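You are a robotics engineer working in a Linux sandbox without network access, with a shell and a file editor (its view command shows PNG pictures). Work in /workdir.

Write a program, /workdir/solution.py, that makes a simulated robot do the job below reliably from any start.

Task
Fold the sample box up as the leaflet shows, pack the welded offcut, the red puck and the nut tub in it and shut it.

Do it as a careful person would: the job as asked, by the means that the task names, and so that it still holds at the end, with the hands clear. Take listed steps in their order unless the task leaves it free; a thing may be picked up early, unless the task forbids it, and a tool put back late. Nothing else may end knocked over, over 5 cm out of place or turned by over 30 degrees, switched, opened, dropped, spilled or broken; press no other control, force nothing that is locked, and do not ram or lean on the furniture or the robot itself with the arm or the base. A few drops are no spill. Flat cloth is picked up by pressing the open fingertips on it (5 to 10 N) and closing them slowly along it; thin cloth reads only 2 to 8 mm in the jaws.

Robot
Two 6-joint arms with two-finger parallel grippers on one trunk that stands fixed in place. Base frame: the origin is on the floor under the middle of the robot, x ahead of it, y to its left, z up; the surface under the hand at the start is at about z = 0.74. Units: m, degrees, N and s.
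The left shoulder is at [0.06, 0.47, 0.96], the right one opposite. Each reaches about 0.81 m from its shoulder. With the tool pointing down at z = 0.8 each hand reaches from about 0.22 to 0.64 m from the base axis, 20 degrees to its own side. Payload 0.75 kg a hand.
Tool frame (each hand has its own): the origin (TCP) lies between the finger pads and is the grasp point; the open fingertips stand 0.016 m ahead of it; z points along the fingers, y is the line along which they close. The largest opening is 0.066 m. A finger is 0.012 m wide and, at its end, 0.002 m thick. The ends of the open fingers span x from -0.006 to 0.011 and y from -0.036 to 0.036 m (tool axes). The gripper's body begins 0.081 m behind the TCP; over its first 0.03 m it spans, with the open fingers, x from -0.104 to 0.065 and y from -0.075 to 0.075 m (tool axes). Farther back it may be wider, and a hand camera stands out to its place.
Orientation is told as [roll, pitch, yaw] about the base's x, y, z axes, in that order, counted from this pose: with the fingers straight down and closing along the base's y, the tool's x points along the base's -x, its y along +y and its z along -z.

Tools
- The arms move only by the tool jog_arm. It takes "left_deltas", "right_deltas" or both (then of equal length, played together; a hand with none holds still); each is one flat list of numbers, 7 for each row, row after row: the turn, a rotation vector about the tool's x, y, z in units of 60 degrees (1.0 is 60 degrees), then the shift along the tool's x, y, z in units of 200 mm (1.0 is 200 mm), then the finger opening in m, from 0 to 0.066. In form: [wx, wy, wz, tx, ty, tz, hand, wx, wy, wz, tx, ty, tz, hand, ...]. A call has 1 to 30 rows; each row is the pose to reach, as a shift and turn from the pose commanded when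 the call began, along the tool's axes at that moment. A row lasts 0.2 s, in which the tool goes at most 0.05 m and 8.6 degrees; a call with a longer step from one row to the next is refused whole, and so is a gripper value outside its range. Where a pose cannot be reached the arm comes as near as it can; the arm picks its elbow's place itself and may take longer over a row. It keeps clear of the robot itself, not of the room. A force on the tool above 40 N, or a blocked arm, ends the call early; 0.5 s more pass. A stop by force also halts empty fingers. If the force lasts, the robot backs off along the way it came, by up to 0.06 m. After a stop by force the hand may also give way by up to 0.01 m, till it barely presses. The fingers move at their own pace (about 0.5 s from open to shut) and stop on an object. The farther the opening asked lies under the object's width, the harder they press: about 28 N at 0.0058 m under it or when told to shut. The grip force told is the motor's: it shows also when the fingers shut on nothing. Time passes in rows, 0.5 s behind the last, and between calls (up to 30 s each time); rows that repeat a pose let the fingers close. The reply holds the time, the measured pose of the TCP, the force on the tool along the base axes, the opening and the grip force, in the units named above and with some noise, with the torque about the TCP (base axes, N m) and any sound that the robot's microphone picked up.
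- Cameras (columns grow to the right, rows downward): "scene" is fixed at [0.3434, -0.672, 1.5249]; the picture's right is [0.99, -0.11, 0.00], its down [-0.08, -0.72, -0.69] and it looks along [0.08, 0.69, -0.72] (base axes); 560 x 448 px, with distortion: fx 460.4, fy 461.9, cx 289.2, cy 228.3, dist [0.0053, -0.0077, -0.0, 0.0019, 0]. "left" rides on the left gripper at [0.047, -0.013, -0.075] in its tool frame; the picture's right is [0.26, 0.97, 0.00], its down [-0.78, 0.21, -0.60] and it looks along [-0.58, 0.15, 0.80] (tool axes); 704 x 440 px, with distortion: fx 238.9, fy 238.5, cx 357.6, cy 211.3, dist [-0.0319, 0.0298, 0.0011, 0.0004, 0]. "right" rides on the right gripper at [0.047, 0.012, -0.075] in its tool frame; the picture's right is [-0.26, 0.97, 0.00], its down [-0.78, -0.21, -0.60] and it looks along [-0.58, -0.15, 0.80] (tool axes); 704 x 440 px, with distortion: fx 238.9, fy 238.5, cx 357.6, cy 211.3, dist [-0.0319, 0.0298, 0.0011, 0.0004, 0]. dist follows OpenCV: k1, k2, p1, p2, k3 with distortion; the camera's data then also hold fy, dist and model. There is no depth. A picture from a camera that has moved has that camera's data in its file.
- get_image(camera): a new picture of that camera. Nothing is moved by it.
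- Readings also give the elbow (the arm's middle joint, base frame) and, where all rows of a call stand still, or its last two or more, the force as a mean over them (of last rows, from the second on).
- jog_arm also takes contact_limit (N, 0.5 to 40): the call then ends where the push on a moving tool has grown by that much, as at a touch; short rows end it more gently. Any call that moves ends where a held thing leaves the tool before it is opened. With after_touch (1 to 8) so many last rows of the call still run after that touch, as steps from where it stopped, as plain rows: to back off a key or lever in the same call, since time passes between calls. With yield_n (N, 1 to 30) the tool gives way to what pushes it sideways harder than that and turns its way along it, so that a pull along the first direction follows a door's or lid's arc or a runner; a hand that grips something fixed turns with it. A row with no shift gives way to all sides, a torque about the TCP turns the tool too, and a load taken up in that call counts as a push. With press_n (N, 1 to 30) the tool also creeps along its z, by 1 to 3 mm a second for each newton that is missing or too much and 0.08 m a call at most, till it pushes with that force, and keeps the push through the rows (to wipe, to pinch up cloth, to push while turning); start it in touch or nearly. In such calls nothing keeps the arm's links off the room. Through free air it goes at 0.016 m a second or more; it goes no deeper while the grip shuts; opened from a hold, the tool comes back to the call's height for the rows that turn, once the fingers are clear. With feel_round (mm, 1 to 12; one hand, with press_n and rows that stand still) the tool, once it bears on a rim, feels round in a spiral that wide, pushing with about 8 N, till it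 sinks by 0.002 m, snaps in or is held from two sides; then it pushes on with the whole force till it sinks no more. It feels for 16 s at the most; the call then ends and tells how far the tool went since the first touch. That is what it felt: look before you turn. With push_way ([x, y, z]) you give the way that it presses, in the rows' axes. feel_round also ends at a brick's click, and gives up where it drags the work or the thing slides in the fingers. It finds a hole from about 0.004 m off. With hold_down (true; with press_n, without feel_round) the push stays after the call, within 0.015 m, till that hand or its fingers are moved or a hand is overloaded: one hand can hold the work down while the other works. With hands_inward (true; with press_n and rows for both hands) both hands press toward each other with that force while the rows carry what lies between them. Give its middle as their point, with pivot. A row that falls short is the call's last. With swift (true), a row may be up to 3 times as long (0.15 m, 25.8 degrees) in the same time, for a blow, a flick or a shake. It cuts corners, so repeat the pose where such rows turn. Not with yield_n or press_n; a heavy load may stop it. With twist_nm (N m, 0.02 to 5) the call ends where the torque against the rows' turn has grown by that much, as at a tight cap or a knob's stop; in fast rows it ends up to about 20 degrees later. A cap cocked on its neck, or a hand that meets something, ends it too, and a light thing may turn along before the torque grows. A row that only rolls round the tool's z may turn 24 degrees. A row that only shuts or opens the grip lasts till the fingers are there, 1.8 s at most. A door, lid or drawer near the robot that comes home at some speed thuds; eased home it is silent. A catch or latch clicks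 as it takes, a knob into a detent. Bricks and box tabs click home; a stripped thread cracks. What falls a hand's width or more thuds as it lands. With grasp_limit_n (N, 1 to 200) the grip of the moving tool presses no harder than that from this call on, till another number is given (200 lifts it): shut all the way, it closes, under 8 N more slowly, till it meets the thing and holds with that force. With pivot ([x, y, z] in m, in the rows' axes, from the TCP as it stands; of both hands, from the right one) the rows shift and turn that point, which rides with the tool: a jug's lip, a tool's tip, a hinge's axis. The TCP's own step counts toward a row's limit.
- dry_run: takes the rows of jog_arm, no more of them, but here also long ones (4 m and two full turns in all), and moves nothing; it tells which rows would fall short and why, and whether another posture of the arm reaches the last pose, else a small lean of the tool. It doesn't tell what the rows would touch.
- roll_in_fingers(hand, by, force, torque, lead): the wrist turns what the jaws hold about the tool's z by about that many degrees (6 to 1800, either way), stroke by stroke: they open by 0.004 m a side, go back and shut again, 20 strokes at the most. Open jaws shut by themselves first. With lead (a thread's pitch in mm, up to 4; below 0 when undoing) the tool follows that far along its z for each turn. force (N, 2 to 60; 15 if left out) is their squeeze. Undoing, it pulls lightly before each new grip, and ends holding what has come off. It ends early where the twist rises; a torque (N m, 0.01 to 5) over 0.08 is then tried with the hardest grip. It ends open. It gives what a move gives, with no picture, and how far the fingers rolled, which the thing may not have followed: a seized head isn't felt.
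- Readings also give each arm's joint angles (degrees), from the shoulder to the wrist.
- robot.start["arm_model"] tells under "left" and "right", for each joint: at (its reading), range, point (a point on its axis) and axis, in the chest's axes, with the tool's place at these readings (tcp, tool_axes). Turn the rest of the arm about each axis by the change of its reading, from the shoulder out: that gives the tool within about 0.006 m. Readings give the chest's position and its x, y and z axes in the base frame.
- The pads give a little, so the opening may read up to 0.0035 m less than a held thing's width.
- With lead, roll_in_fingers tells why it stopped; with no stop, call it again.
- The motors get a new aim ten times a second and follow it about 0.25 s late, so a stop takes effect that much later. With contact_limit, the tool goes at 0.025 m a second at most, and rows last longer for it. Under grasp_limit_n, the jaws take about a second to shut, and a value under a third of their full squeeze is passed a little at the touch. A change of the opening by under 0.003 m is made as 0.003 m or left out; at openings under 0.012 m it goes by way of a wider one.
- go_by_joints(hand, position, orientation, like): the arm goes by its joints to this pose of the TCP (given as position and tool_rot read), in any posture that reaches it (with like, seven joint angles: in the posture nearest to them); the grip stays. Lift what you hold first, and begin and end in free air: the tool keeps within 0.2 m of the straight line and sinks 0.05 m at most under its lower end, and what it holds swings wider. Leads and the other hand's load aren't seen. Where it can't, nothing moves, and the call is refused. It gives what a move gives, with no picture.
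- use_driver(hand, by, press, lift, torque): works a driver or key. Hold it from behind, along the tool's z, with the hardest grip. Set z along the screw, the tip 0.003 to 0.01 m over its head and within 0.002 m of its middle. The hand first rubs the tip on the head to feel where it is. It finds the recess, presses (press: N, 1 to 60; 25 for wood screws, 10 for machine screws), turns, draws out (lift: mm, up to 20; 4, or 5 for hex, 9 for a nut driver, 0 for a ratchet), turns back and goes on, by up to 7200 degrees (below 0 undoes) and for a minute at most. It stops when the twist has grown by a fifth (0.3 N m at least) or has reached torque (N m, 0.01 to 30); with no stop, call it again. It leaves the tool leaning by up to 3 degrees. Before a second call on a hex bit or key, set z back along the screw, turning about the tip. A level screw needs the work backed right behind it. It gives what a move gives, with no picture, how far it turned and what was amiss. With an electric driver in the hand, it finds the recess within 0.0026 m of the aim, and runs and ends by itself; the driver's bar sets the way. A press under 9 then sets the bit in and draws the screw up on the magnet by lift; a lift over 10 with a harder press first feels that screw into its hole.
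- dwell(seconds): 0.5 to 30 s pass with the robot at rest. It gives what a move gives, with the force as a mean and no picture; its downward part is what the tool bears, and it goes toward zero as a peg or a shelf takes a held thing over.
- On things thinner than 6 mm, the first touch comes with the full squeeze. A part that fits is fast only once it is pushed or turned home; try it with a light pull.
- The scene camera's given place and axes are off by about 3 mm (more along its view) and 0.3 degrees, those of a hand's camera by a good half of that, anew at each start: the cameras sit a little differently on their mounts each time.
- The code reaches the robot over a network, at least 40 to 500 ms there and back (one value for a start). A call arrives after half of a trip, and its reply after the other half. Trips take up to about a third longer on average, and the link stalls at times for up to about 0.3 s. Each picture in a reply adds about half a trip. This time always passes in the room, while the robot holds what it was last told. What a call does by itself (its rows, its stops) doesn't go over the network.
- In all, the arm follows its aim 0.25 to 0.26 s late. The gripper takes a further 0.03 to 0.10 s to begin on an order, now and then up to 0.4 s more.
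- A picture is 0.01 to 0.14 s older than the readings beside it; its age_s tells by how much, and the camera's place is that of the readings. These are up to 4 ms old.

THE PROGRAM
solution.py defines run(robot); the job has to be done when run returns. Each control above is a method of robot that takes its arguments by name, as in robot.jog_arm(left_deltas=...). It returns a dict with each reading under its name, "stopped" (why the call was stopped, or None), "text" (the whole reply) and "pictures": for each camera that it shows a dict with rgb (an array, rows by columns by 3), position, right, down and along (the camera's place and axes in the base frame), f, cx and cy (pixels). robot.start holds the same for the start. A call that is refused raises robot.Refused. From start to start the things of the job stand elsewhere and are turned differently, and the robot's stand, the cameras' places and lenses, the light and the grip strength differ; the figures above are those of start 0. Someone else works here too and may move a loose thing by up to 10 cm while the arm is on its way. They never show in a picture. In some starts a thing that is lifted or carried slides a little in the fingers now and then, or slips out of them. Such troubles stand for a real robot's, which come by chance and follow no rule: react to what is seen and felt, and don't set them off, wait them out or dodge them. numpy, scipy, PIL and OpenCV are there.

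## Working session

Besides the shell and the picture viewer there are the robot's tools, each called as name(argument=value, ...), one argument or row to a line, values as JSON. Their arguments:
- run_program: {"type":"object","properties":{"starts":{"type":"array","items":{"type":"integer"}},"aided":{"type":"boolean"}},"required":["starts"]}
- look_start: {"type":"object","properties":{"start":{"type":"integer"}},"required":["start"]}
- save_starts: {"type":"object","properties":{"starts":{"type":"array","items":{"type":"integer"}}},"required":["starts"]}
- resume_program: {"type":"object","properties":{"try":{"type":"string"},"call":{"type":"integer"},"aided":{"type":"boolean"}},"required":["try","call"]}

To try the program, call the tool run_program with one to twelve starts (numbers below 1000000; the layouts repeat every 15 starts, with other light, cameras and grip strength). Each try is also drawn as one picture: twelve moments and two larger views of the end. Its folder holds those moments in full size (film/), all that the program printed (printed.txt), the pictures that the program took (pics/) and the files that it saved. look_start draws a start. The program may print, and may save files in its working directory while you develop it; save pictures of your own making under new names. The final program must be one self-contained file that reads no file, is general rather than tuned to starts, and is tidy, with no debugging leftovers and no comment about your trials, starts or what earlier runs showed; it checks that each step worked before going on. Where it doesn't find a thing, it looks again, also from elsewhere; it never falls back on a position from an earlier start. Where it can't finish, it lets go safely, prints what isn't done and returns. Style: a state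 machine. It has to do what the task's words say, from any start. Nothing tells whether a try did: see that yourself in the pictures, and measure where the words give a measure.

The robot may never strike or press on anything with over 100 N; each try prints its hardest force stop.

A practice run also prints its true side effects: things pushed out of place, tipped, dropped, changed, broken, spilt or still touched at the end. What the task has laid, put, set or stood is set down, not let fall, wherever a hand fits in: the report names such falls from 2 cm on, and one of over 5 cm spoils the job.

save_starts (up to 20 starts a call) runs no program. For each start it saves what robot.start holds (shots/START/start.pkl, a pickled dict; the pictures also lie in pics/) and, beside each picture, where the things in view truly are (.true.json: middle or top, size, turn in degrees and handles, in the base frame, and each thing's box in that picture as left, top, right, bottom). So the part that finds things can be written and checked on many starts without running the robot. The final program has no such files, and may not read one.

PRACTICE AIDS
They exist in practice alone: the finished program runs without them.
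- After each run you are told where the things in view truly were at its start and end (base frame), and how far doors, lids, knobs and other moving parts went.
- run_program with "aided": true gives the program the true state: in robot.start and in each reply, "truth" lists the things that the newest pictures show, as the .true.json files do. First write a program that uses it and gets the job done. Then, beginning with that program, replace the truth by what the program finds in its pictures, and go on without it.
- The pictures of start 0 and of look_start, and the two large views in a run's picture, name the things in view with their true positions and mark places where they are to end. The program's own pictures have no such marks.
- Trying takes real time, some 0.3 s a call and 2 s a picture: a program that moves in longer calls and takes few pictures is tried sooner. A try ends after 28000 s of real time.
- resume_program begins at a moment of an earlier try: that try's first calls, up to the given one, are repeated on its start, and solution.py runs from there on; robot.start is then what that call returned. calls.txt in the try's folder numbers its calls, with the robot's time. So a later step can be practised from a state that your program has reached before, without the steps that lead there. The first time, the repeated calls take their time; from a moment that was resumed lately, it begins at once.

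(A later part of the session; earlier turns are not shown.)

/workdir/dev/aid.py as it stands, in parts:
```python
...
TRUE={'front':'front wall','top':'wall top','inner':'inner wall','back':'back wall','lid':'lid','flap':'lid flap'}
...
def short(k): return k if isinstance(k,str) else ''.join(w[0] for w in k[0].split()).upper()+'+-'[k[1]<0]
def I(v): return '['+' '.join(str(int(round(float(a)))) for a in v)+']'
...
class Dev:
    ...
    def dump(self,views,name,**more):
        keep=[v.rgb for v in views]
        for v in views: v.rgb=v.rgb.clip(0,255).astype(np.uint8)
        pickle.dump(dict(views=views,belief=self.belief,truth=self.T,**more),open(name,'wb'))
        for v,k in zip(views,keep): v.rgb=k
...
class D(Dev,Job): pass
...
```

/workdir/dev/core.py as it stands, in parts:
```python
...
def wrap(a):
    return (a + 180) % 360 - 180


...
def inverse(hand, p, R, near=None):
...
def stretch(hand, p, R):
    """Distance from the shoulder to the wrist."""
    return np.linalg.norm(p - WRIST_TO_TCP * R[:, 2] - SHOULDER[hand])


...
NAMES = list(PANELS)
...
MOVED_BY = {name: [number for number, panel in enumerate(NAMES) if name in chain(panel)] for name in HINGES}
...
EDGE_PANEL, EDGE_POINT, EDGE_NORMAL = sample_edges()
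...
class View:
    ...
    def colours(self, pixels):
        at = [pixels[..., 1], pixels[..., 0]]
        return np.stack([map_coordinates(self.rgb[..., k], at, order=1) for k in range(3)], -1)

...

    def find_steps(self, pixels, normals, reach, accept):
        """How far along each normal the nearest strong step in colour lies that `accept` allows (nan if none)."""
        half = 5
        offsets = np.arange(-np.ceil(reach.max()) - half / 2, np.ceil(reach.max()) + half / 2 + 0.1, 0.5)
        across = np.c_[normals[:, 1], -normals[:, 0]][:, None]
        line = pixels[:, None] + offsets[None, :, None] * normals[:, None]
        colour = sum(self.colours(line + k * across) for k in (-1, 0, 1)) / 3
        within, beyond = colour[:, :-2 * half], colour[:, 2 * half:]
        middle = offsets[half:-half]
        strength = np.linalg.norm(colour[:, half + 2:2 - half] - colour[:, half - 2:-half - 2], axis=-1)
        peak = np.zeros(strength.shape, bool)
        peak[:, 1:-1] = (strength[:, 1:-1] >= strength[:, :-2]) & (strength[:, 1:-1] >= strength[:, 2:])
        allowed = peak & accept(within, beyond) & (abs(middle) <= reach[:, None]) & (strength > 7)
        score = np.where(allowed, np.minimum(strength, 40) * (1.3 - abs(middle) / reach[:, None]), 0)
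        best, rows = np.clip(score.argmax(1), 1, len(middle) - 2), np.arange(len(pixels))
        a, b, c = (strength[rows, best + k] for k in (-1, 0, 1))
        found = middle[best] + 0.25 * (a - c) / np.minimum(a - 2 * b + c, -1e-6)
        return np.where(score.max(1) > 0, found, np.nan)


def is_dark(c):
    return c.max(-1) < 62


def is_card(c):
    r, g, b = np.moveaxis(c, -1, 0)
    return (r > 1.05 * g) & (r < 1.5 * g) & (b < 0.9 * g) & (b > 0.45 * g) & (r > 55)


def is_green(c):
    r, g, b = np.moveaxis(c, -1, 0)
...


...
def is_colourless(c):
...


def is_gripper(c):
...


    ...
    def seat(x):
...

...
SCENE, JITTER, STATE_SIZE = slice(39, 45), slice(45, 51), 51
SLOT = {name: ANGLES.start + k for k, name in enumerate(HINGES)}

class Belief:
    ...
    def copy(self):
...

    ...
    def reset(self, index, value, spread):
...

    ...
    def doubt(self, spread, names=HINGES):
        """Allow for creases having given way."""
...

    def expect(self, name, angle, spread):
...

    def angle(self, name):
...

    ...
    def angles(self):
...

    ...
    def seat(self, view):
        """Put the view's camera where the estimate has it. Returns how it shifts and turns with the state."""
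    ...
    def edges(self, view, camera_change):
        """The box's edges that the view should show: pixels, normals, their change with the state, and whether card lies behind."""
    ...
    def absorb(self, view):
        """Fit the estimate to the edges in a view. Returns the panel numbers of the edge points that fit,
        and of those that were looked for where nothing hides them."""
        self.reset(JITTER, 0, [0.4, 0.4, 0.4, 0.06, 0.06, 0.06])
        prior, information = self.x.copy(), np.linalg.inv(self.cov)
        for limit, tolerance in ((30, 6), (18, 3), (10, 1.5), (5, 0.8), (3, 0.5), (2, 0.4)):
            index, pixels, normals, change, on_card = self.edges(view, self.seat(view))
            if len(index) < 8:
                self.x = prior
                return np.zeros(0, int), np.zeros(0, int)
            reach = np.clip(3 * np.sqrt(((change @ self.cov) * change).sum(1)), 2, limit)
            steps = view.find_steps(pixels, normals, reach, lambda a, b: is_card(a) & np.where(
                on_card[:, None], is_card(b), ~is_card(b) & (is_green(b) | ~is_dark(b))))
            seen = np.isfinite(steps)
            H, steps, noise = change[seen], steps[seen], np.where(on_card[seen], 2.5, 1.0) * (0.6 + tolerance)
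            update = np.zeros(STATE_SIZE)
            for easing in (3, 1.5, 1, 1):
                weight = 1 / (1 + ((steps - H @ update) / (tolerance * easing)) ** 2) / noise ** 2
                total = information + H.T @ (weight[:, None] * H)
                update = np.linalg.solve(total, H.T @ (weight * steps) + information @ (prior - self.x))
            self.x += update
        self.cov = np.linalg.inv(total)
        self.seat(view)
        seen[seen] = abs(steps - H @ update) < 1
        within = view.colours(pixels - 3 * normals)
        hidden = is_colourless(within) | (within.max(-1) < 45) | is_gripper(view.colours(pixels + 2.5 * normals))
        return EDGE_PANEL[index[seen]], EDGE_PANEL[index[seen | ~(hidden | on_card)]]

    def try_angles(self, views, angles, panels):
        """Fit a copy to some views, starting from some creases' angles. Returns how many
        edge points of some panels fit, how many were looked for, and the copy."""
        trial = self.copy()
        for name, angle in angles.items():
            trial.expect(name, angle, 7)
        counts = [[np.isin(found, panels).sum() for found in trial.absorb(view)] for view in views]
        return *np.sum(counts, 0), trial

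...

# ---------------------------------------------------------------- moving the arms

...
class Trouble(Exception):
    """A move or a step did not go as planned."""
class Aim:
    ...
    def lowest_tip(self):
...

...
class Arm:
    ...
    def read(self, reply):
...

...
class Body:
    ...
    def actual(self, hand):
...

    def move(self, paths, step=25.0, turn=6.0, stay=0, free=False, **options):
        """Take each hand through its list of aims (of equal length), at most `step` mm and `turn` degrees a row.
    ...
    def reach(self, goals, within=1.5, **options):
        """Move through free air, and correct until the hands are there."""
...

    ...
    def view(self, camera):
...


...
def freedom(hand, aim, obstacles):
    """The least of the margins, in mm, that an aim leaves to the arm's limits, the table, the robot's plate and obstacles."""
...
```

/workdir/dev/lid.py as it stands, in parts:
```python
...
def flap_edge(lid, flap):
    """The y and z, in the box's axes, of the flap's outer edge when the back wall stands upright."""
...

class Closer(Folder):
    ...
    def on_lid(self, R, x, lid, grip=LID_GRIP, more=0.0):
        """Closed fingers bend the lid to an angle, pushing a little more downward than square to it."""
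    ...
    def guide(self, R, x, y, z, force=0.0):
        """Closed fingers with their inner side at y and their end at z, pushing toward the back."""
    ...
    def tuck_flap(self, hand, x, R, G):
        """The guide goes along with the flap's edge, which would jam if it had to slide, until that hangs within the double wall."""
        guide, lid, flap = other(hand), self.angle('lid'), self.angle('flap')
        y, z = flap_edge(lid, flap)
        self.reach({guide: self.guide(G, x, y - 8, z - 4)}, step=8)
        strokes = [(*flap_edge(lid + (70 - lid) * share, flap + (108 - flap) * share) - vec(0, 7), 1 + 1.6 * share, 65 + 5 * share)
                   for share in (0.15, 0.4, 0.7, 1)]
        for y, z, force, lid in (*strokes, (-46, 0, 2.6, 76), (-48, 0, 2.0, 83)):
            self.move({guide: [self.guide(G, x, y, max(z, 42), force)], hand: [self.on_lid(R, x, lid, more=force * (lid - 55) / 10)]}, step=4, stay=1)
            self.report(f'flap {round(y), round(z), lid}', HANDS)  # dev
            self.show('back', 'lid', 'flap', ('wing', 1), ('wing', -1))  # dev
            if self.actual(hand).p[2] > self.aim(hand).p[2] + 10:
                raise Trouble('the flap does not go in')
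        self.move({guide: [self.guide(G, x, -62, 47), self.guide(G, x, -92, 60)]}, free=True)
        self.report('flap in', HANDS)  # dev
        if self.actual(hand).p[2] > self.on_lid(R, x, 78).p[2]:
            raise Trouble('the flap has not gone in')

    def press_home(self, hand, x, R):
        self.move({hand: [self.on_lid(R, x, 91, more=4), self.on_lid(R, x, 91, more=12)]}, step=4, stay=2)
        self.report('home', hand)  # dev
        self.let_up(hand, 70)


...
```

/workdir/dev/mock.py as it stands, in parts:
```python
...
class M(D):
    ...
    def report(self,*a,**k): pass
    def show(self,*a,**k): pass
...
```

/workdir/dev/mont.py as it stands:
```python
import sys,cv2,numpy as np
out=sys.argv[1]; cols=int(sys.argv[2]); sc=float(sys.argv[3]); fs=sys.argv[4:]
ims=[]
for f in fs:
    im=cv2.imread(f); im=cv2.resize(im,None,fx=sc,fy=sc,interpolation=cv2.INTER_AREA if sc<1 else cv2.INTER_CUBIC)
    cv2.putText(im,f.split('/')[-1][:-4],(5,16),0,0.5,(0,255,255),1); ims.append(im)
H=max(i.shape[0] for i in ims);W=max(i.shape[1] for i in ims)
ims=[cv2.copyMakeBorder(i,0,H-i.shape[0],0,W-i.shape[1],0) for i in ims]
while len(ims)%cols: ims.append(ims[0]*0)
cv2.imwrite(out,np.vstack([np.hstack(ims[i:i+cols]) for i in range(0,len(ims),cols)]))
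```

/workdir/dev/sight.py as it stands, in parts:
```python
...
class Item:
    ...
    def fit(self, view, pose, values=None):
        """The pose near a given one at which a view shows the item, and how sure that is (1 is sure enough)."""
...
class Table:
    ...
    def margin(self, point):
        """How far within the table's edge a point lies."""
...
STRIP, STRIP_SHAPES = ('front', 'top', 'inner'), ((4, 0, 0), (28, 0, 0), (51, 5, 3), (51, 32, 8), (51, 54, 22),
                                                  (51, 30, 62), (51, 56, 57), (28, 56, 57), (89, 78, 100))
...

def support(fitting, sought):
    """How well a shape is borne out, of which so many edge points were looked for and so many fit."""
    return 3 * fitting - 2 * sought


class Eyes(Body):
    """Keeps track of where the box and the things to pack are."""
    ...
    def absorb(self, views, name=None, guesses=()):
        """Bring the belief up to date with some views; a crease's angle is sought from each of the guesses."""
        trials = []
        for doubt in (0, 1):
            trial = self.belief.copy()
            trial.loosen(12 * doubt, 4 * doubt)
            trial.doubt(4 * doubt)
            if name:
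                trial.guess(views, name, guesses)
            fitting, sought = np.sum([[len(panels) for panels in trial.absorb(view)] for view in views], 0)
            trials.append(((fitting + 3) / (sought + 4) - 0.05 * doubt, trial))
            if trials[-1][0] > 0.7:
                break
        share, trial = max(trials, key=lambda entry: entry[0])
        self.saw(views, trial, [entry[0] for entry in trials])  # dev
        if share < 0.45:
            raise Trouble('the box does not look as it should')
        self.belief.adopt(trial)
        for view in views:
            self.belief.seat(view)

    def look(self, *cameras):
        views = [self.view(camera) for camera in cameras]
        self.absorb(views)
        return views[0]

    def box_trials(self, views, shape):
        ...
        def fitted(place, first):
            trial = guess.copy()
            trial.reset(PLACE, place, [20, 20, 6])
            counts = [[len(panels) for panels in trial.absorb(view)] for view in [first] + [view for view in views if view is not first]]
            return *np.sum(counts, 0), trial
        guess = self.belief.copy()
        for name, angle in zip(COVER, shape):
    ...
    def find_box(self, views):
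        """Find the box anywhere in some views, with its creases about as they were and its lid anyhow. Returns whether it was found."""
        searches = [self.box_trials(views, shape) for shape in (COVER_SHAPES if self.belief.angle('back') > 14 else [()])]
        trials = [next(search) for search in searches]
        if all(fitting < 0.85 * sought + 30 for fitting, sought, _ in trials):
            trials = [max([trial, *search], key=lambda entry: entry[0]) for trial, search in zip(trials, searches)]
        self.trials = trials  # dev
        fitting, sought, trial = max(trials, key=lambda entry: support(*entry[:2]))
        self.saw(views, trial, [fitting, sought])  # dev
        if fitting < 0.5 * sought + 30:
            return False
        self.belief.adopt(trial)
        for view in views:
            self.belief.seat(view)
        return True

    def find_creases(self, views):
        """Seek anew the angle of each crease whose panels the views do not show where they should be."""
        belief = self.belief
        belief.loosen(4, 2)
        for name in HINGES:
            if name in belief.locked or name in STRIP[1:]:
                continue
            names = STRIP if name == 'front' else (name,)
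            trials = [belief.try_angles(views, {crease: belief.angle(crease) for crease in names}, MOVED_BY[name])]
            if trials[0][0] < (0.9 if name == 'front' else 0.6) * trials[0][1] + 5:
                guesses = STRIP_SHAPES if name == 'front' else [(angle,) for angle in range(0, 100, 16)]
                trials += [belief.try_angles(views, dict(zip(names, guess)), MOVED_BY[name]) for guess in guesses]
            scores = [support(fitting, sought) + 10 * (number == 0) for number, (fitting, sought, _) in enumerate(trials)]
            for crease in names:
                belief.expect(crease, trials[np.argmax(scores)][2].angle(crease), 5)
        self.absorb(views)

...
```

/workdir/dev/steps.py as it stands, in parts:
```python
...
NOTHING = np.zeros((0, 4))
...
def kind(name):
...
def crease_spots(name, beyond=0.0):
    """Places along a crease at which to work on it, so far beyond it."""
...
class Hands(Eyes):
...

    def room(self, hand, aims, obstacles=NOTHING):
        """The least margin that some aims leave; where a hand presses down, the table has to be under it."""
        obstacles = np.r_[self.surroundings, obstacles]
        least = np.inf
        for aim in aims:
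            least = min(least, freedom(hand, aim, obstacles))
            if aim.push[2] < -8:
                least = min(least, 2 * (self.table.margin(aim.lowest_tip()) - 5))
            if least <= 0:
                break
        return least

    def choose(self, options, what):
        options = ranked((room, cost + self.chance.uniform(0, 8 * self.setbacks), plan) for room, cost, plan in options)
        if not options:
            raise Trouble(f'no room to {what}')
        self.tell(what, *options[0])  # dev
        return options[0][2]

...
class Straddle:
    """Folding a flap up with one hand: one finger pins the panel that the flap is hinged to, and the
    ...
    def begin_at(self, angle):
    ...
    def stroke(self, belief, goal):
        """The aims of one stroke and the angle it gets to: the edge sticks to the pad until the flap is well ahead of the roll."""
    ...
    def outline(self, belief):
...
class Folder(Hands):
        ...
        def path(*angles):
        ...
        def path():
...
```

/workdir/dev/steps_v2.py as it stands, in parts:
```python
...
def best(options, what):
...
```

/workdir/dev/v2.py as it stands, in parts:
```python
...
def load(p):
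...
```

View /tmp/m.png

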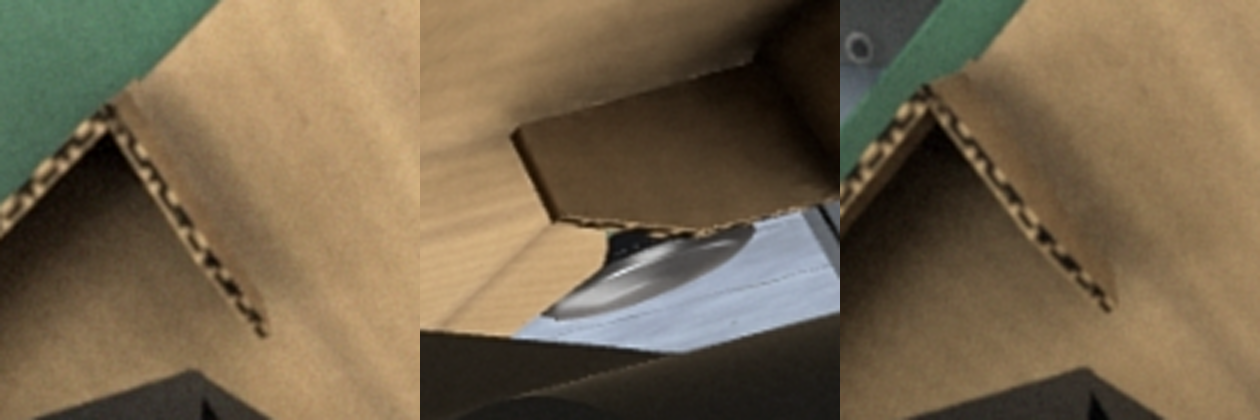

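```bash
cd /workdir/dev; python3 - <<'E'
s=open('core.py').read()
s=s.replace('''    def find_steps(self, pixels, normals, reach, accept):
        """How far along each normal the nearest strong step in colour lies that `accept` allows (nan if none)."""''',
'''    def find_steps(self, pixels, normals, reach, accept, least=7):
        """How far along each normal the nearest step in colour lies that `accept` allows, of at least some strength (nan if none)."""''')
s=s.replace("(abs(middle) <= reach[:, None]) & (strength > 7)","(abs(middle) <= reach[:, None]) & (strength > least)")
s=s.replace('''                on_card[:, None], is_card(b), ~is_card(b) & (is_green(b) | ~is_dark(b))))''',
'''                on_card[:, None], is_card(b), ~is_card(b) & (is_green(b) | ~is_dark(b))), np.where(on_card, CARD_ON_CARD, 7)[:, None])''')
s=s.replace("SLOT = {name","CARD_ON_CARD = 7   # the least step in colour that is an edge between two pieces of card, and not their grain\nSLOT = {name")
open('core.py','w').write(s)
E
cat > v3.py <<'E'
"""accuracy of crease estimates on saved looks"""
import sys,pickle,glob,re; sys.path.insert(0,'/workdir/dev')
from v2 import *
import core
from multiprocessing import Pool
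def cases():
    C=[]
    for d in sorted(glob.glob('/workdir/runs/08[13]_*')):
        L=open(d+'/printed.txt').read()
        for m in re.finditer(r'\[(\d+)\] (ear|rest|lid low|back rests):',L):
            p=f'{d}/look_{int(m[1]):03d}.pkl'
            if os.path.exists(p): C.append((p,m[2]))
    return C
def one(c):
    p,tag=c; d=load(p); B=d['belief']; A={k:d['truth'][v]['now'] for k,v in TRUE.items() if v in d['truth']}
    names=[k for k in A if ('ear' in kind(k) if tag=='ear' else True)]
    name={'lid low':'lid','back rests':'back'}.get(tag) or max(names,key=lambda k:abs(A[k]-B.angle(k)))
    if abs(A[name]-B.angle(name))<12: return None
    G={'lid low':(50,58,66),'back rests':range(20,60,8)}.get(tag) or ((np.arange(-20,50,14) if A[name]<B.angle(name) else np.arange(10,100,14)) if tag=='ear' else np.arange(max(B.angle(name),0),A[name]+14,11))
    o=[]
    for th in TH:
        core.CARD_ON_CARD=th; e=Eyes.__new__(Eyes); e.belief=B.copy(); e.saw=lambda *a:None
        try: e.absorb(d['views'],name,G); o.append(e.belief.angle(name)-A[name])
        except Trouble: o.append(99)
    return p[14:],kind(name),A[name],o
TH=[float(a) for a in sys.argv[1:]]
if __name__=='__main__':
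    C=cases(); print(len(C))
    with Pool(2) as P: R=[r for r in P.map(one,C) if r]
    for k in sorted({r[1] for r in R}):
        E=np.abs([r[3] for r in R if r[1]==k]); print(k,len(E),'median',np.median(E,0),'>8:',(E>8).sum(0),'>15:',(E>15).sum(0))
    for r in R:
        if max(map(abs,r[3]))>12: print(r[0],r[1],round(r[2]),I(r[3]))
E
time timeout 570 python3 v3.py 7 16 24
```

```text
108multiprocessing.pool.RemoteTraceback: 
"""
Traceback (most recent call last):
  File "/workdir/dev/v3.py", line 23, in one
    try: e.absorb(d['views'],name,G); o.append(e.belief.angle(name)-A[name])
         ~~~~~~~~^^^^^^^^^^^^^^^^^^^
  File "/workdir/dev/sight.py", line 196, in absorb
    trial.guess(views, name, guesses)
    ~~~~~~~~~~~^^^^^^^^^^^^^^^^^^^^^^
  File "/workdir/dev/core.py", line 557, in guess
    self.expect(name, max(angles, key=support), 7)
                      ~~~^^^^^^^^^^^^^^^^^^^^^
ValueError: max() iterable argument is empty
"""

The above exception was the direct cause of the following exception:

Traceback (most recent call last):
  File "/workdir/dev/v3.py", line 29, in <module>
    with Pool(2) as P: R=[r for r in P.map(one,C) if r]
                                     ~~~~~^^^^^^^
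ValueError: max() iterable argument is empty

real	3m12.804s
user	6m7.897s
sys	0m0.384s
```

```bash
cd /workdir/dev; sed -i 's/np.arange(max(B.angle(name),0),A\[name\]+14,11))/np.arange(min(max(B.angle(name),0),A[name]),A[name]+14,11))/' v3.py; cp -r /workdir/dev /tmp/dev_a; sed -i 's#/workdir/dev#/tmp/dev_a#' /tmp/dev_a/v2.py /tmp/dev_a/v3.py; cd /tmp/dev_a; time timeout 575 python3 v3.py 7 16 24
```

```text
108
back 11 median [48.6 48.6 48.6] >8: [11 11 11] >15: [11 11 11]
back ear 23 median [22.6  0.7  0.9] >8: [17  7  8] >15: [14  7  8]
flap 5 median [0.4 0.4 0.4] >8: [0 0 0] >15: [0 0 0]
front ear 1 median [9.6 9.4 9.4] >8: [1 1 1] >15: [0 0 0]
lid 8 median [1.5 1.2 1.4] >8: [2 2 2] >15: [0 0 0]
side 14 median [0.4 0.4 0.6] >8: [0 0 0] >15: [0 0 0]
wing 25 median [0.7 0.8 0.7] >8: [2 2 1] >15: [0 0 0]
081_start61/look_412.pkl back ear 94 [-13 1 -1]
081_start61/look_543.pkl back ear 93 [-14 -6 -6]
081_start63/look_545.pkl back 90 [-47 -48 -47]
081_start64/look_402.pkl back ear 95 [-24 1 1]
081_start64/look_594.pkl back 89 [-48 -48 -48]
081_start66/look_391.pkl back ear 95 [-54 0 0]
081_start66/look_411.pkl back ear 100 [-74 -74 -74]
081_start66/look_431.pkl back ear 102 [-22 -92 0]
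081_start66/look_555.pkl back ear 101 [-23 -23 -23]
081_start66/look_611.pkl back 91 [-48 -48 -48]
081_start67/look_595.pkl back 90 [-49 -49 -49]
081_start69/look_404.pkl back ear 93 [-13 0 0]
081_start69/look_453.pkl wing 96 [0 13 3]
081_start70/look_618.pkl back 90 [-50 -50 -50]
083_start74/look_413.pkl back ear 94 [-57 1 1]
083_start74/look_431.pkl back ear 99 [-16 0 0]
083_start74/look_450.pkl back ear 101 [-52 -4 -47]
083_start74/look_481.pkl back ear 102 [-76 -77 -78]
083_start74/look_500.pkl back ear 103 [-53 -50 -50]
083_start74/look_518.pkl back ear 103 [-23 -79 -79]
083_start74/look_684.pkl back 88 [-49 -49 -49]
083_start75/look_610.pkl back 90 [-51 -51 -51]
083_start77/look_586.pkl back 90 [-49 -49 -49]
083_start78/look_599.pkl back 90 [-48 -48 -49]
083_start80/look_424.pkl back ear 95 [-45 -42 -43]
083_start80/look_444.pkl back ear 99 [-48 1 1]
083_start80/look_464.pkl back ear 102 [-52 0 -45]
083_start80/look_671.pkl back 90 [-48 -48 -48]
083_start82/look_586.pkl back 91 [-50 -50 -50]
real	3m14.205s
user	6m0.721s
sys	0m0.328s
```

```bash
cd /workdir/dev; sed -i 's/^CARD_ON_CARD = 7 /CARD_ON_CARD = 16 /' core.py; cat > v4.py <<'E'
from v2 import *
for p in sys.argv[1:]:
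    d=load('/workdir/runs/'+p+'.pkl'); B=d['belief']; name=('back ear',-1)
    if abs(d['truth'][TRUE[name]]['now']-B.angle(name))<12 or d['truth'][TRUE[name]]['now']<50: name=('back ear',1)
    print(p,d['truth'][TRUE[name]]['now'],end=': ')
    for a in np.arange(10,115,14):
        t=B.copy(); t.expect(name,a,7); c=[[np.isin(x,MOVED_BY[name]).sum() for x in t.absorb(v)] for v in d['views']]
        print(f'{t.angle(name):.0f}',*[f'{f}/{s}' for f,s in c],end=' | ')
    print()
E
python3 v4.py 081_start66/look_411 083_start74/look_481 083_start74/look_500 083_start80/look_424 083_start74/look_413; python3 mont.py /tmp/m.png 2 1 ../runs/081_start66/look_41[01].jpg ../runs/083_start74/look_48[01].jpg
```

```text
081_start66/look_411 99.8: 12 7/10 0/0 | 26 9/9 0/0 | 40 3/3 0/0 | 48 8/8 0/1 | 60 8/8 0/2 | 79 2/6 0/2 | 100 6/6 6/10 | 104 7/7 8/10 | 
083_start74/look_481 102.4: 11 9/10 2/3 | 25 10/10 2/3 | 36 8/8 2/3 | 47 4/8 1/2 | 62 4/9 1/2 | 77 3/9 1/2 | 99 9/14 5/6 | 105 12/16 6/8 | 
083_start74/look_500 102.9: 11 1/4 0/1 | 24 6/8 1/2 | 40 6/8 1/1 | 53 8/8 1/2 | 64 4/4 0/1 | 78 1/6 0/1 | 99 3/8 4/6 | 104 11/14 7/9 | 
083_start80/look_424 94.6: 14 1/2 1/1 | 25 8/9 0/1 | 39 8/9 0/1 | 52 9/9 2/2 | 68 4/4 0/1 | 81 5/5 1/4 | 94 5/10 5/6 | 100 1/5 4/10 | 
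083_start74/look_413 94.3: 12 9/10 1/3 | 26 9/9 2/2 | 37 8/8 2/2 | 49 8/8 2/2 | 66 7/9 0/3 | 87 8/10 4/6 | 95 12/16 7/8 | 100 7/13 5/8 | 
```

View /tmp/m.png

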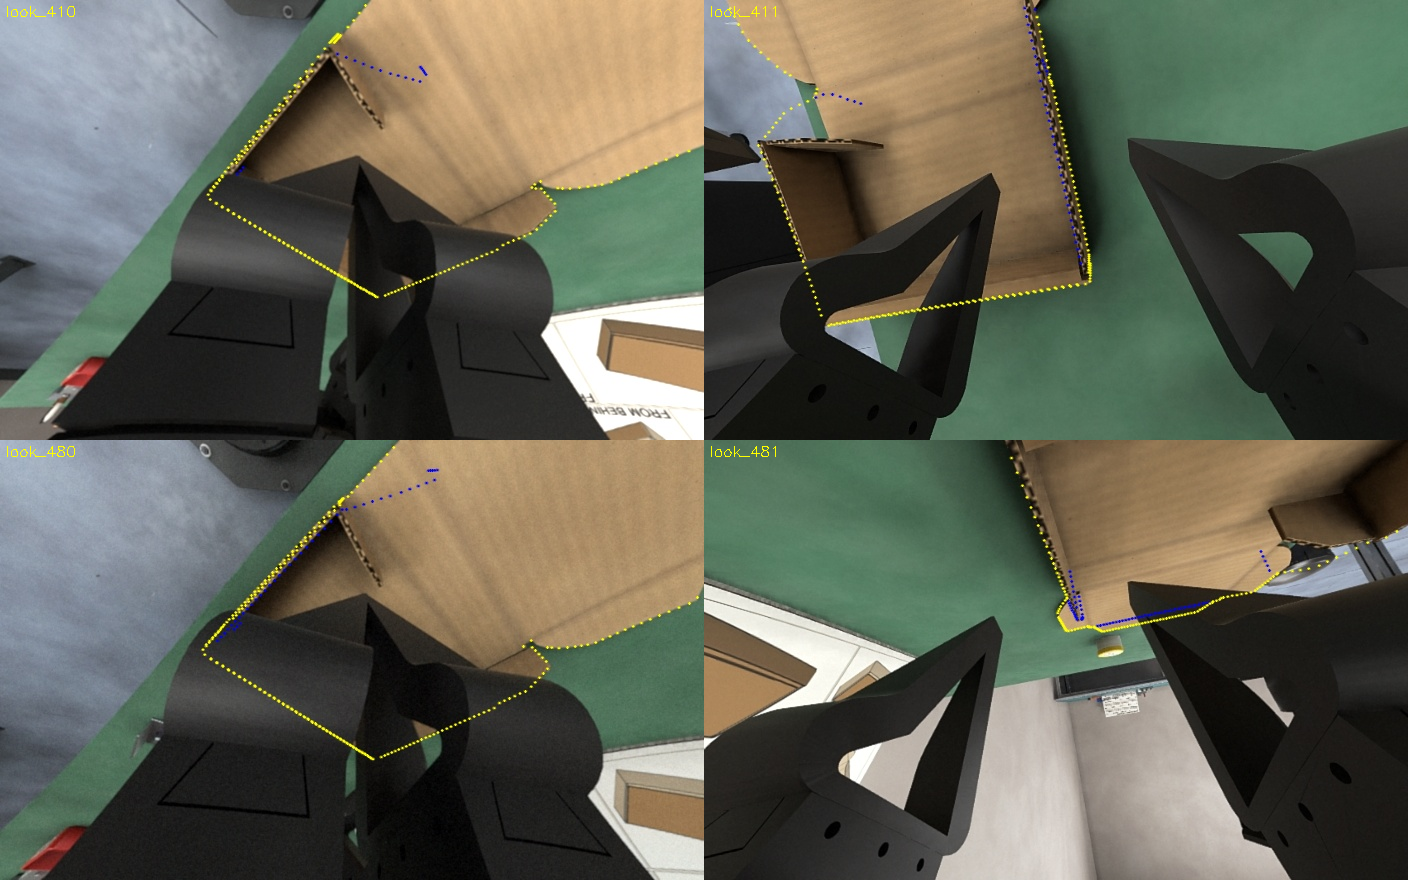

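```bash
cd /workdir/dev; cat > v5.py <<'E'
import sys; sys.argv=sys.argv[:1]
from v3 import *
def stats(t,v,panels):
    idx,px,n,_,oc=t.edges(v,t.seat(v)); m=np.isin(EDGE_PANEL[idx],panels); px,n,oc=px[m],n[m],oc[m]
    if not len(px): return np.zeros((0,4))
    within=v.colours(px-3*n); hid=is_colourless(within)|(within.max(-1)<45)|is_gripper(v.colours(px+2.5*n))
    st=v.find_steps(px,n,np.full(len(px),2.),lambda a,b:is_card(a)&np.where(oc[:,None],is_card(b),~is_card(b)&(is_green(b)|~is_dark(b))),np.where(oc,16,7)[:,None])
    free=v.find_steps(px,n,np.full(len(px),2.),lambda a,b:np.ones(a.shape[:2],bool),16)
    return np.c_[oc,hid,st,free]
def two(c):
    p,tag=c
    if tag=='back rests': return None
    d=load(p); B=d['belief']; A={k:d['truth'][v]['now'] for k,v in TRUE.items() if v in d['truth']}
    names=[k for k in A if ('ear' in kind(k) if tag=='ear' else True)]
    name={'lid low':'lid'}.get(tag) or max(names,key=lambda k:abs(A[k]-B.angle(k)))
    if abs(A[name]-B.angle(name))<12: return None
    G={'lid low':(50,58,66)}.get(tag) or ((np.arange(-20,50,14) if A[name]<B.angle(name) else np.arange(10,115,14)) if tag=='ear' else np.arange(min(max(B.angle(name),0),A[name]),A[name]+14,11))
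    o=[]
    for a in G:
        f,s,t=B.try_angles(d['views'],{name:a},MOVED_BY[name])
        o.append((t.angle(name),f,s,np.concatenate([stats(t,v,MOVED_BY[name]) for v in d['views']])))
    return p[14:],kind(name),A[name],o
if __name__=='__main__':
    with Pool(2) as P: R=[r for r in P.map(two,cases()) if r]
    pickle.dump(R,open('/tmp/v5.pkl','wb'))
E
time python3 v5.py; cat > v6.py <<'E'
import pickle,numpy as np
R=pickle.load(open('/tmp/v5.pkl','rb'))
def parts(S):
    oc,hid,st,fr=S.T; oc=oc>0; hid=hid>0; seen=np.isfinite(st); return oc,hid,seen,np.abs(np.nan_to_num(st,nan=9))<1,np.isfinite(fr)
def miss(S): oc,hid,seen,fit,fr=parts(S); return (oc&~hid&~seen).sum()
F={'now':lambda f,s,S:f/(s+8),'abs':lambda f,s,S:f,'3f-2s':lambda f,s,S:3*f-2*s,'2f-s':lambda f,s,S:2*f-s,
 'oc1':lambda f,s,S:f/(s+miss(S)+8),'oc.5':lambda f,s,S:f/(s+.5*miss(S)+8),'oc1+20':lambda f,s,S:f/(s+miss(S)+20),
 'seen':lambda f,s,S:parts(S)[2].sum()/((parts(S)[2]|~parts(S)[1]).sum()+8),
 'both':lambda f,s,S:(f+parts(S)[2].sum())/((parts(S)[2]|~parts(S)[1]).sum()+8)}
for k,fn in F.items():
    bad=[]; mg=[]
    for p,kind,a,o in R:
        sc=np.array([fn(f,s,S) for _,f,s,S in o]); e=np.array([abs(x[0]-a) for x in o])
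        if e[sc.argmax()]>13: bad.append(f'{p[9:]}:{kind}:{e[sc.argmax()]:.0f}')
        if (e>20).any() and (e<13).any(): mg.append(sc[e<13].max()/max(sc[e>20].max(),1e-3))
    print(k,len(R),len(bad),bad[:6],np.sort(mg)[:10].round(2))
E
python3 v6.py
```

```text
now 76 13 ['60/look_164.pkl:side:31', '66/look_122.pkl:side:22', '68/look_533.pkl:wing:17', '69/look_140.pkl:side:32', '69/look_453.pkl:wing:13', '70/look_157.pkl:side:18'] [0.   0.   0.   0.   0.   0.   0.11 0.72 0.86 0.98]
abs 76 10 ['60/look_164.pkl:side:31', '66/look_122.pkl:side:22', '68/look_533.pkl:wing:17', '69/look_140.pkl:side:32', '70/look_157.pkl:side:18', '71/look_141.pkl:side:25'] [0.   0.   0.   0.   0.   0.   0.09 0.91 1.14 1.33]
3f-2s 76 19 ['60/look_164.pkl:side:31', '61/look_412.pkl:back ear:13', '66/look_122.pkl:side:22', '66/look_391.pkl:back ear:42', '66/look_431.pkl:back ear:92', '66/look_555.pkl:back ear:23'] [-2.04e+05 -1.50e+05 -1.46e+05 -1.44e+05 -1.44e+05 -1.42e+05 -1.36e+05
 -9.00e+03 -5.60e-01 -1.80e-01]
2f-s 76 11 ['60/look_164.pkl:side:31', '66/look_122.pkl:side:22', '66/look_555.pkl:back ear:23', '69/look_140.pkl:side:32', '70/look_157.pkl:side:18', '71/look_141.pkl:side:25'] [-7.30e+04 -7.20e+04 -7.20e+04 -6.90e+04 -2.50e+01 -1.36e+01 -5.10e+00
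  3.60e-01  5.60e-01  1.00e+00]
oc1 76 9 ['60/look_164.pkl:side:31', '66/look_122.pkl:side:22', '68/look_533.pkl:wing:17', '69/look_140.pkl:side:32', '70/look_157.pkl:side:18', '71/look_141.pkl:side:25'] [0.   0.   0.   0.   0.   0.   0.13 1.2  1.28 1.34]
oc.5 76 9 ['60/look_164.pkl:side:31', '66/look_122.pkl:side:22', '68/look_533.pkl:wing:17', '69/look_140.pkl:side:32', '70/look_157.pkl:side:18', '71/look_141.pkl:side:25'] [0.   0.   0.   0.   0.   0.   0.12 1.02 1.03 1.32]
oc1+20 76 9 ['60/look_164.pkl:side:31', '66/look_122.pkl:side:22', '68/look_533.pkl:wing:17', '69/look_140.pkl:side:32', '70/look_157.pkl:side:18', '71/look_141.pkl:side:25'] [0.   0.   0.   0.   0.   0.   0.13 1.17 1.25 1.35]
seen 76 10 ['60/look_164.pkl:side:31', '66/look_122.pkl:side:22', '68/look_533.pkl:wing:17', '69/look_140.pkl:side:32', '70/look_157.pkl:side:18', '71/look_141.pkl:side:25'] [0.   0.   0.   0.   0.   0.   0.13 0.72 1.29 1.34]
both 76 9 ['60/look_164.pkl:side:31', '66/look_122.pkl:side:22', '68/look_533.pkl:wing:17', '69/look_140.pkl:side:32', '70/look_157.pkl:side:18', '71/look_141.pkl:side:25'] [0.   0.   0.   0.   0.   0.   0.13 1.16 1.27 1.31]
real	0m52.547s
user	1m41.053s
sys	0m0.292s
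```

```bash
cd /workdir/dev; cat >> v6.py <<'E'
print()
for name,fn in {f'{a} {k}':(lambda f,s,S,a=a,k=k:f-a*(s-f)-k*miss(S)) for a in (.3,.6,1) for k in (0,.3,.6)}.items():
    bad=[]; mg=[]
    for p,kind,a,o in R:
        if kind=='side': continue
        sc=np.array([fn(f,s,S) for _,f,s,S in o]); e=np.array([abs(x[0]-a) for x in o])
        if e[sc.argmax()]>13: bad.append(f'{p[9:-4]}:{kind}:{e[sc.argmax()]:.0f}')
        if (e>20).any() and (e<13).any(): mg.append(sc[e<13].max()-sc[e>20].max())
    print(name,len(bad),bad[:4],np.sort(mg)[:6].round(1))
E
python3 v6.py | tail -9; grep -h recovered ../runs/08[013]*/printed.txt | head -30; ls ../runs/083_start74/look_463.pkl ../runs/083_start80/look_477.pkl
```

```text
0.3 0 1 ['80/look_424:back ear:42'] [-2.8  0.7  3.   3.7  4.5  5.1]
0.3 0.3 0 [] [2.  3.  3.9 6.  7.2 8.2]
0.3 0.6 0 [] [ 5.4  6.   6.8  6.9  7.2 10.1]
0.6 0 2 ['74/look_518:back ear:79', '80/look_424:back ear:42'] [-4.6  0.   0.4  3.   3.4  4.8]
0.6 0.3 0 [] [0.2 1.2 3.  7.9 8.1 8.1]
0.6 0.6 0 [] [ 3.   5.   6.   8.4  9.  10.2]
1 0 3 ['66/look_555:back ear:23', '74/look_518:back ear:79', '80/look_424:back ear:42'] [-7 -4  0  1  3  3]
1 0.3 2 ['74/look_518:back ear:92', '80/look_424:back ear:42'] [-2.4 -2.2  3.   6.1  6.8  7.2]
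1 0.6 1 ['74/look_518:back ear:92'] [-0.2  2.6  6.   8.6  9.4 10. ]
[25] recovered:
[620] recovered:
[669] recovered: back=52 flap=29(101) box[393 12 741 -28]
[678] recovered: flap=29(109)
[687] recovered: flap=29(109) BE-=92(98)
[712] recovered: back=52(89) lid=44(87) flap=42(80) W+=88(80) BE-=90(83) OFF[2 1 180]
[730] recovered: flap=42(75) BE-=90(82)
[625] recovered:
[701] recovered: back=52 lid=47 flap=52(45) BE+=89(95) BE-=89(95)
[28] recovered:
[126] recovered: S+=14
[463] recovered: BE-=101(45)
[25] recovered:
[718] recovered: flap=46(39) BE+=91(97) BE-=90(95)
[106] recovered: S+=15
[150] recovered:
[477] recovered: BE-=102(2)
[614] recovered:
[689] recovered: back=52(44) lid=51(57) flap=39(45) BE+=92(100) BE-=90
../runs/083_start74/look_463.pkl
../runs/083_start80/look_477.pkl
```

```bash
cd /workdir/dev; python3 - <<'E'
s=open('core.py').read()
old=s[s.index('        """Fit the estimate to the edges in a view. Returns'):s.index("        self.reset(JITTER, 0")]
s=s.replace(old,'''        """Fit the estimate to the edges in a view. Returns the panel numbers of the edge points that fit,
        of those that were found or surely should have been, and of all that nothing hides."""
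''')
s=s.replace("return np.zeros(0, int), np.zeros(0, int)","return [np.zeros(0, int)] * 3")
s=s.replace("        return EDGE_PANEL[index[seen]], EDGE_PANEL[index[seen | ~(hidden | on_card)]]",
            "        return [EDGE_PANEL[index[chosen]] for chosen in (seen, seen | ~(hidden | on_card), seen | ~hidden)]")
old=s[s.index("    def try_angles("):s.index("# ---------------------------------------------------------------- moving the arms")]
s=s.replace(old,'''    def absorb_all(self, views, name=None):
        """Fit the estimate to some views. Returns those three counts of edge points: of all panels, or of those that a crease moves."""
        panels = MOVED_BY.get(name, range(len(NAMES)))
        return np.sum([[np.isin(found, panels).sum() for found in self.absorb(view)] for view in views], 0)

    def try_angles(self, views, angles):
        """Fit a copy to some views, starting from the angles of a crease and maybe of those beyond it.
        Returns how well the views bear that out, the share of the edge points that fit, and the copy."""
        trial = self.copy()
        for name, angle in angles.items():
            trial.expect(name, angle, 7)
        fitting, sought, shown = trial.absorb_all(views, next(iter(angles)))
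        self.counts = fitting, sought, shown  # dev
        return fitting - SOUGHT * (sought - fitting) - 0.5 * (shown - sought), (fitting - 5) / (sought + 1), trial

    def guess(self, views, name, angles):
        """Expect a crease near the one of some angles that the views bear out best."""
        self.expect(name, max(angles, key=lambda angle: self.try_angles(views, {name: angle})[0]), 7)


''')
s=s.replace("SLOT = {name","SOUGHT = 0.6\nSLOT = {name")
open('core.py','w').write(s)
s=open('sight.py').read()
s=s.replace("fitting, sought = np.sum([[len(panels) for panels in trial.absorb(view)] for view in views], 0)","fitting, sought, _ = trial.absorb_all(views)")
s=s.replace('''            counts = [[len(panels) for panels in trial.absorb(view)] for view in [first] + [view for view in views if view is not first]]
            return *np.sum(counts, 0), trial
''','''            return *trial.absorb_all([first] + [view for view in views if view is not first])[:2], trial
''')
old=s[s.index("            trials = [belief.try_angles(views, {crease"):s.index("        self.absorb(views)\n\n    def find_items")]
s=s.replace(old,'''            support, share, kept = belief.try_angles(views, {crease: belief.angle(crease) for crease in names})
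            trials = [(support + 5, share, kept)]
            if share < (0.9 if name == 'front' else 0.6):
                guesses = STRIP_SHAPES if name == 'front' else [(angle,) for angle in range(0, 100, 16)]
                trials += [belief.try_angles(views, dict(zip(names, guess))) for guess in guesses]
            for crease in names:
                belief.expect(crease, max(trials, key=lambda trial: trial[0])[2].angle(crease), 5)
''')
s=s.replace('''

def support(fitting, sought):
    """How well a shape is borne out, of which so many edge points were looked for and so many fit."""
    return 3 * fitting - 2 * sought
''','')
s=s.replace("key=lambda entry: support(*entry[:2]))","key=lambda entry: 3 * entry[0] - 2 * entry[1])")
open('sight.py','w').write(s)
E
cat > v7.py <<'E'
"""find_creases on saved recoveries, from the saved belief and from a flat strip"""
from v2 import *
import core
from multiprocessing import Pool
def cases():
    C=[]
    for d in sorted(glob.glob('/workdir/runs/07[4-9]_*')+glob.glob('/workdir/runs/08*')):
        for m in list(re.finditer(r'\[(\d+)\] recovered:',open(d+'/printed.txt').read()))[:3]:
            p=f'{d}/look_{int(m[1]):03d}.pkl'
            if os.path.exists(p): C.append(p)
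    return C
def one(p):
    d=load(p); A={k:d['truth'][v]['now'] for k,v in TRUE.items() if v in d['truth']}; B=d['belief']; o=''
    if len(d['views'])<5 or not A or abs(wrap(B.x[5]-d['truth']['sample box']['yaw']))>20 or A.get('lid',0)>20: return ''
    B.locked=getattr(B,'locked',())
    for k in ('front','top','inner'): B.expect(k,{'front':89,'top':92,'inner':14}[k],6)
    for w in WS:
        core.SOUGHT=w; e=Eyes.__new__(Eyes); e.belief=B.copy(); e.belief.doubt(5); e.saw=lambda *a:None
        try: e.find_creases(d['views'])
        except Trouble: o+=' T'
        o+=' |'+' '.join(f"{short(k)}={a:.0f}({e.belief.angle(k):.0f})" for k,a in A.items() if abs(a-e.belief.angle(k))>10)
    return f"{p[14:-4]} {I([A.get(k,-1) for k in STRIP])}"+o
WS=[float(a) for a in sys.argv[1:]]
if __name__=='__main__':
    with Pool(2) as P: print('\n'.join(filter(None,P.map(one,cases()))))
E
time timeout 575 python3 v7.py 0.6 1.2
```

```text
074_start16/look_639 [89 82 96] |inner=96(24) FE-=90(79) |inner=96(24)
074_start16/look_665 [89 82 96] |inner=96(18) |inner=96(18)
074_start17/look_222 [0 0 0] | |
074_start17/look_400 [52 55 34] |top=55(32) inner=34(62) FE+=75(57) FE-=82(57) |top=55(32) inner=34(62) FE+=75(57) FE-=82(57)
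074_start17/look_422 [51 55 34] |top=55(33) inner=34(61) FE+=75(57) FE-=82(57) |top=55(33) inner=34(61) FE+=75(57) FE-=82(57)
077_start49/look_376 [53 56 20] |FE+=82(59) |FE+=82(59)
077_start54/look_070 [0 0 0] | |
077_start54/look_102 [0 0 0] | |
077_start54/look_459 [52 33 67] |FE-=85(59) |FE-=85(59)
077_start55/look_066 [0 0 0] | |
077_start59/look_378 [51 13 1] | |
081_start60/look_025 [0 0 0] | |
081_start62/look_620 [89 81 98] | |
081_start67/look_625 [89 82 96] | |
083_start73/look_028 [0 0 0] | |
083_start73/look_126 [0 0 0] | |
083_start74/look_463 [89 83 96] |BE-=101(44) |BE-=101(44)
083_start75/look_025 [0 0 0] | |
083_start78/look_106 [0 0 0] | |
083_start78/look_150 [0 0 0] | |
083_start80/look_477 [89 83 96] |BE-=102(2) |BE-=102(2)
083_start81/look_614 [89 83 96] | |
real	7m7.837s
user	13m31.423s
sys	0m0.593s
```

```bash
cd /workdir/dev; python3 - <<'E'
s=open('core.py').read()
s=s.replace("SOUGHT = 0.6\n","").replace("        self.counts = fitting, sought, shown  # dev\n","")
s=s.replace("return fitting - SOUGHT * (sought - fitting) - 0.5 * (shown - sought), (fitting","return fitting - 0.55 * (shown - fitting), (fitting")
open('core.py','w').write(s)
E
grep -n -B6 -A3 'cannot reach' ../runs/083_start78/printed.txt | cut -c1-120 | head -24; cat > v8.py <<'E'
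from v2 import *
import glob
b=D.__new__(D); n=re.search(r'== recover n=(\d+)',open('/workdir/runs/083_start78/printed.txt').read())[1]; b.load(f'083_start78/state_{int(n):03d}.pkl')
f=Straddle(('side',1),'left',crease_spots(('side',1))[2],32,-1)
for a in f.outline(b.belief): print('o',I(a.p),I(inverse('left',a.p,a.R)),round(stretch('left',a.p,a.R)))
f.begin_at(b.angle(('side',1))); path,end=f.stroke(b.belief,150)
for a in path[::2]: print(I(a.p),round(a.opening),I(inverse('left',a.p,a.R)),round(stretch('left',a.p,a.R)))
E
python3 v8.py
```

```text
25-  > bend the wing room 16: r front ear -1 [-102 -56 9][6 0 -8]  1.0 [87 160 3][0 0 -10]
26-[76] pinched: FE-=90 |r e[1 -2 0] o2
27-[80] pressed: |l e[0 0 1] o0
28-[81] swung: lid=6 BE+=7 W+=42 S-=11 FE-=81 box[436 -28 809 28] |r e[-3 1 -2] o2 |l e[1 0 2] o0
29-[87] bent: lid=0 BE+=1 W+=8 S-=-0 FE-=78 box[405 -46 742 28]
30-  > fold the side room 26: l [84 35] 32 -1
31:raise_sides: the left hand cannot reach [461.  33. 764.]
32-== recover n=95 t=189 cpu=19
33-   items fcut [293 -262 75] e[3 -4] puck [569 -260 0] e[4 -2]  tub [324 308 0] e[0 -3]
34-[106] recovered: S+=15
--
39-  > bend the side room 16: r front ear -1 [-102 -56 9][6 0 -8]  1.0 [91 35 6][-1 -5 -8]
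40-[120] pinched: FE-=90 |r e[1 0 1] o2
41-[126] pressed: S+=8 |l e[-1 1 1] o0
42-[127] swung: back=4 S+=53 W+=38 box[426 -27 809 27] |r e[-1 0 -4] o2 |l e[-1 2 1] o0
43-[133] bent: back=-0 S+=18 W+=15(9) FE-=78 box[394 -43 742 27]
44-  > fold the side room 22: l [84 35] 25 -1
45:raise_sides: the left hand cannot reach [450.  32. 764.]
46-== recover n=139 t=279 cpu=30
47-   items fcut [293 -260 75] e[3 -2] puck [570 -260 0] e[5 -2]  tub [325 308 0] e[1 -3]
48-[150] recovered:
o [471 38 756] [43 48 81 30 24 136] 498
o [471 38 801] [43 43 81 26 28 141] 497
o [461 33 773] [54 45 88 -70 22 -135] 474
o [437 20 758] [57 47 89 -74 23 -128] 473
[466 35 757] 55 [43 48 81 30 23 137] 496
[464 34 760] 54 [46 47 84 14 18 150] 489
[461 33 764] 52 [49 46 86 -16 15 177] 482
[457 31 767] 49 [52 45 88 -50 17 -152] 477
[453 29 769] 46 [55 46 88 -71 22 -133] 474
```

```bash
cd /workdir/dev; python3 - <<'E'
s=open('steps.py').read()
old=s[s.index("    def room(self, hand, aims"):s.index("    def choose(self")]
s=s.replace(old,'''    def room(self, hand, aims, obstacles=NOTHING):
        """The least margin that some aims leave. Where a hand presses down, the table has to be
        under it; and between the aims, the forearm and the hand must not have to roll right round."""
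        obstacles = np.r_[self.surroundings, obstacles]
        least, passed = np.inf, []
        for aim in aims:
            least = min(least, freedom(hand, aim, obstacles))
            if aim.push[2] < -8:
                least = min(least, 2 * (self.table.margin(aim.lowest_tip()) - 5))
            if least <= 0:
                return least
            passed.append(aim)
        return least if np.ptp([inverse(hand, aim.p, aim.R) for aim in passed], axis=0).max() < 200 else 0

''')
open('steps.py','w').write(s)
s=open('lid.py').read()
old=s[s.index("        self.reach({guide: self.guide(G, x, y - 8, z - 4)}"):s.index("    def press_home(")]
s=s.replace(old,'''        self.reach({guide: self.guide(G, x, y - 9, z - 9)}, step=8)
        strokes = [(*flap_edge(lid + (68 - lid) * share, flap + (108 - flap) * share), 1 + 1.6 * share, 65 + 3 * share ** 2, 0)
                   for share in (0.15, 0.4, 0.7, 1)]
        for y, z, force, lid, more in (*strokes, (-46, 0, 2.6, 76, 5), (-48, 0, 2.0, 83, 5)):
            self.move({guide: [self.guide(G, x, y, max(z - 12, 42), force)], hand: [self.on_lid(R, x, lid, more=more)]}, step=4, stay=1)
            self.report(f'flap {round(y), round(max(z - 12, 42)), round(lid)}', HANDS)  # dev
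            self.show('back', 'lid', 'flap')  # dev
            if self.held_up(guide) > 7 or self.held_up(hand) > 10:
                raise Trouble('the flap does not go in')
        if self.held_up(hand) > 5:
            raise Trouble('the flap has not gone in')
        self.move({guide: [self.guide(G, x, -62, 47), self.guide(G, x, -92, 60)]}, free=True)
        self.report('flap in', HANDS)  # dev

    def held_up(self, hand):
        return self.actual(hand).p[2] - self.aim(hand).p[2]

''')
open('lid.py','w').write(s)
E
timeout 550 python3 mock.py 13 3 1 2>&1 | tail -8 | cut -c1-250
```

```text
13 edge [285, 285] leaf 685 [418 -5 -11] foldanear 9;[418 -5 -11] fold_frontear 9;[405 -45 28] bend_side 14;[405 -40 25] fold_flap 13;[410 -20 -22] pack_box 14;[410 -20 -22] pack_weldedoffcut 14;The box is folded, packed and shut.
   t=1218 n=451 cpu=25
3 edge [225, 225] leaf 645 [378 -15 -14] foldanear 4;[378 -15 -14] fold_frontear 4;[405 -45 28] bend_side 14;[405 -40 25] fold_flap 13;[410 -20 -22] pack_box 14;[410 -20 -22] pack_weldedoffcut 14;The box is folded, packed and shut.
   t=1196 n=440 cpu=26
1 edge [364, 221] leaf 420 [441 147 34] foldanear 10;[441 147 34] fold_frontear 10;[405 -40 25] fold_flap 13;[410 -20 -22] pack_box 14;[410 -20 -22] pack_weldedoffcut 14;The box is folded, packed and shut.
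   t=1241 n=461 cpu=29
```

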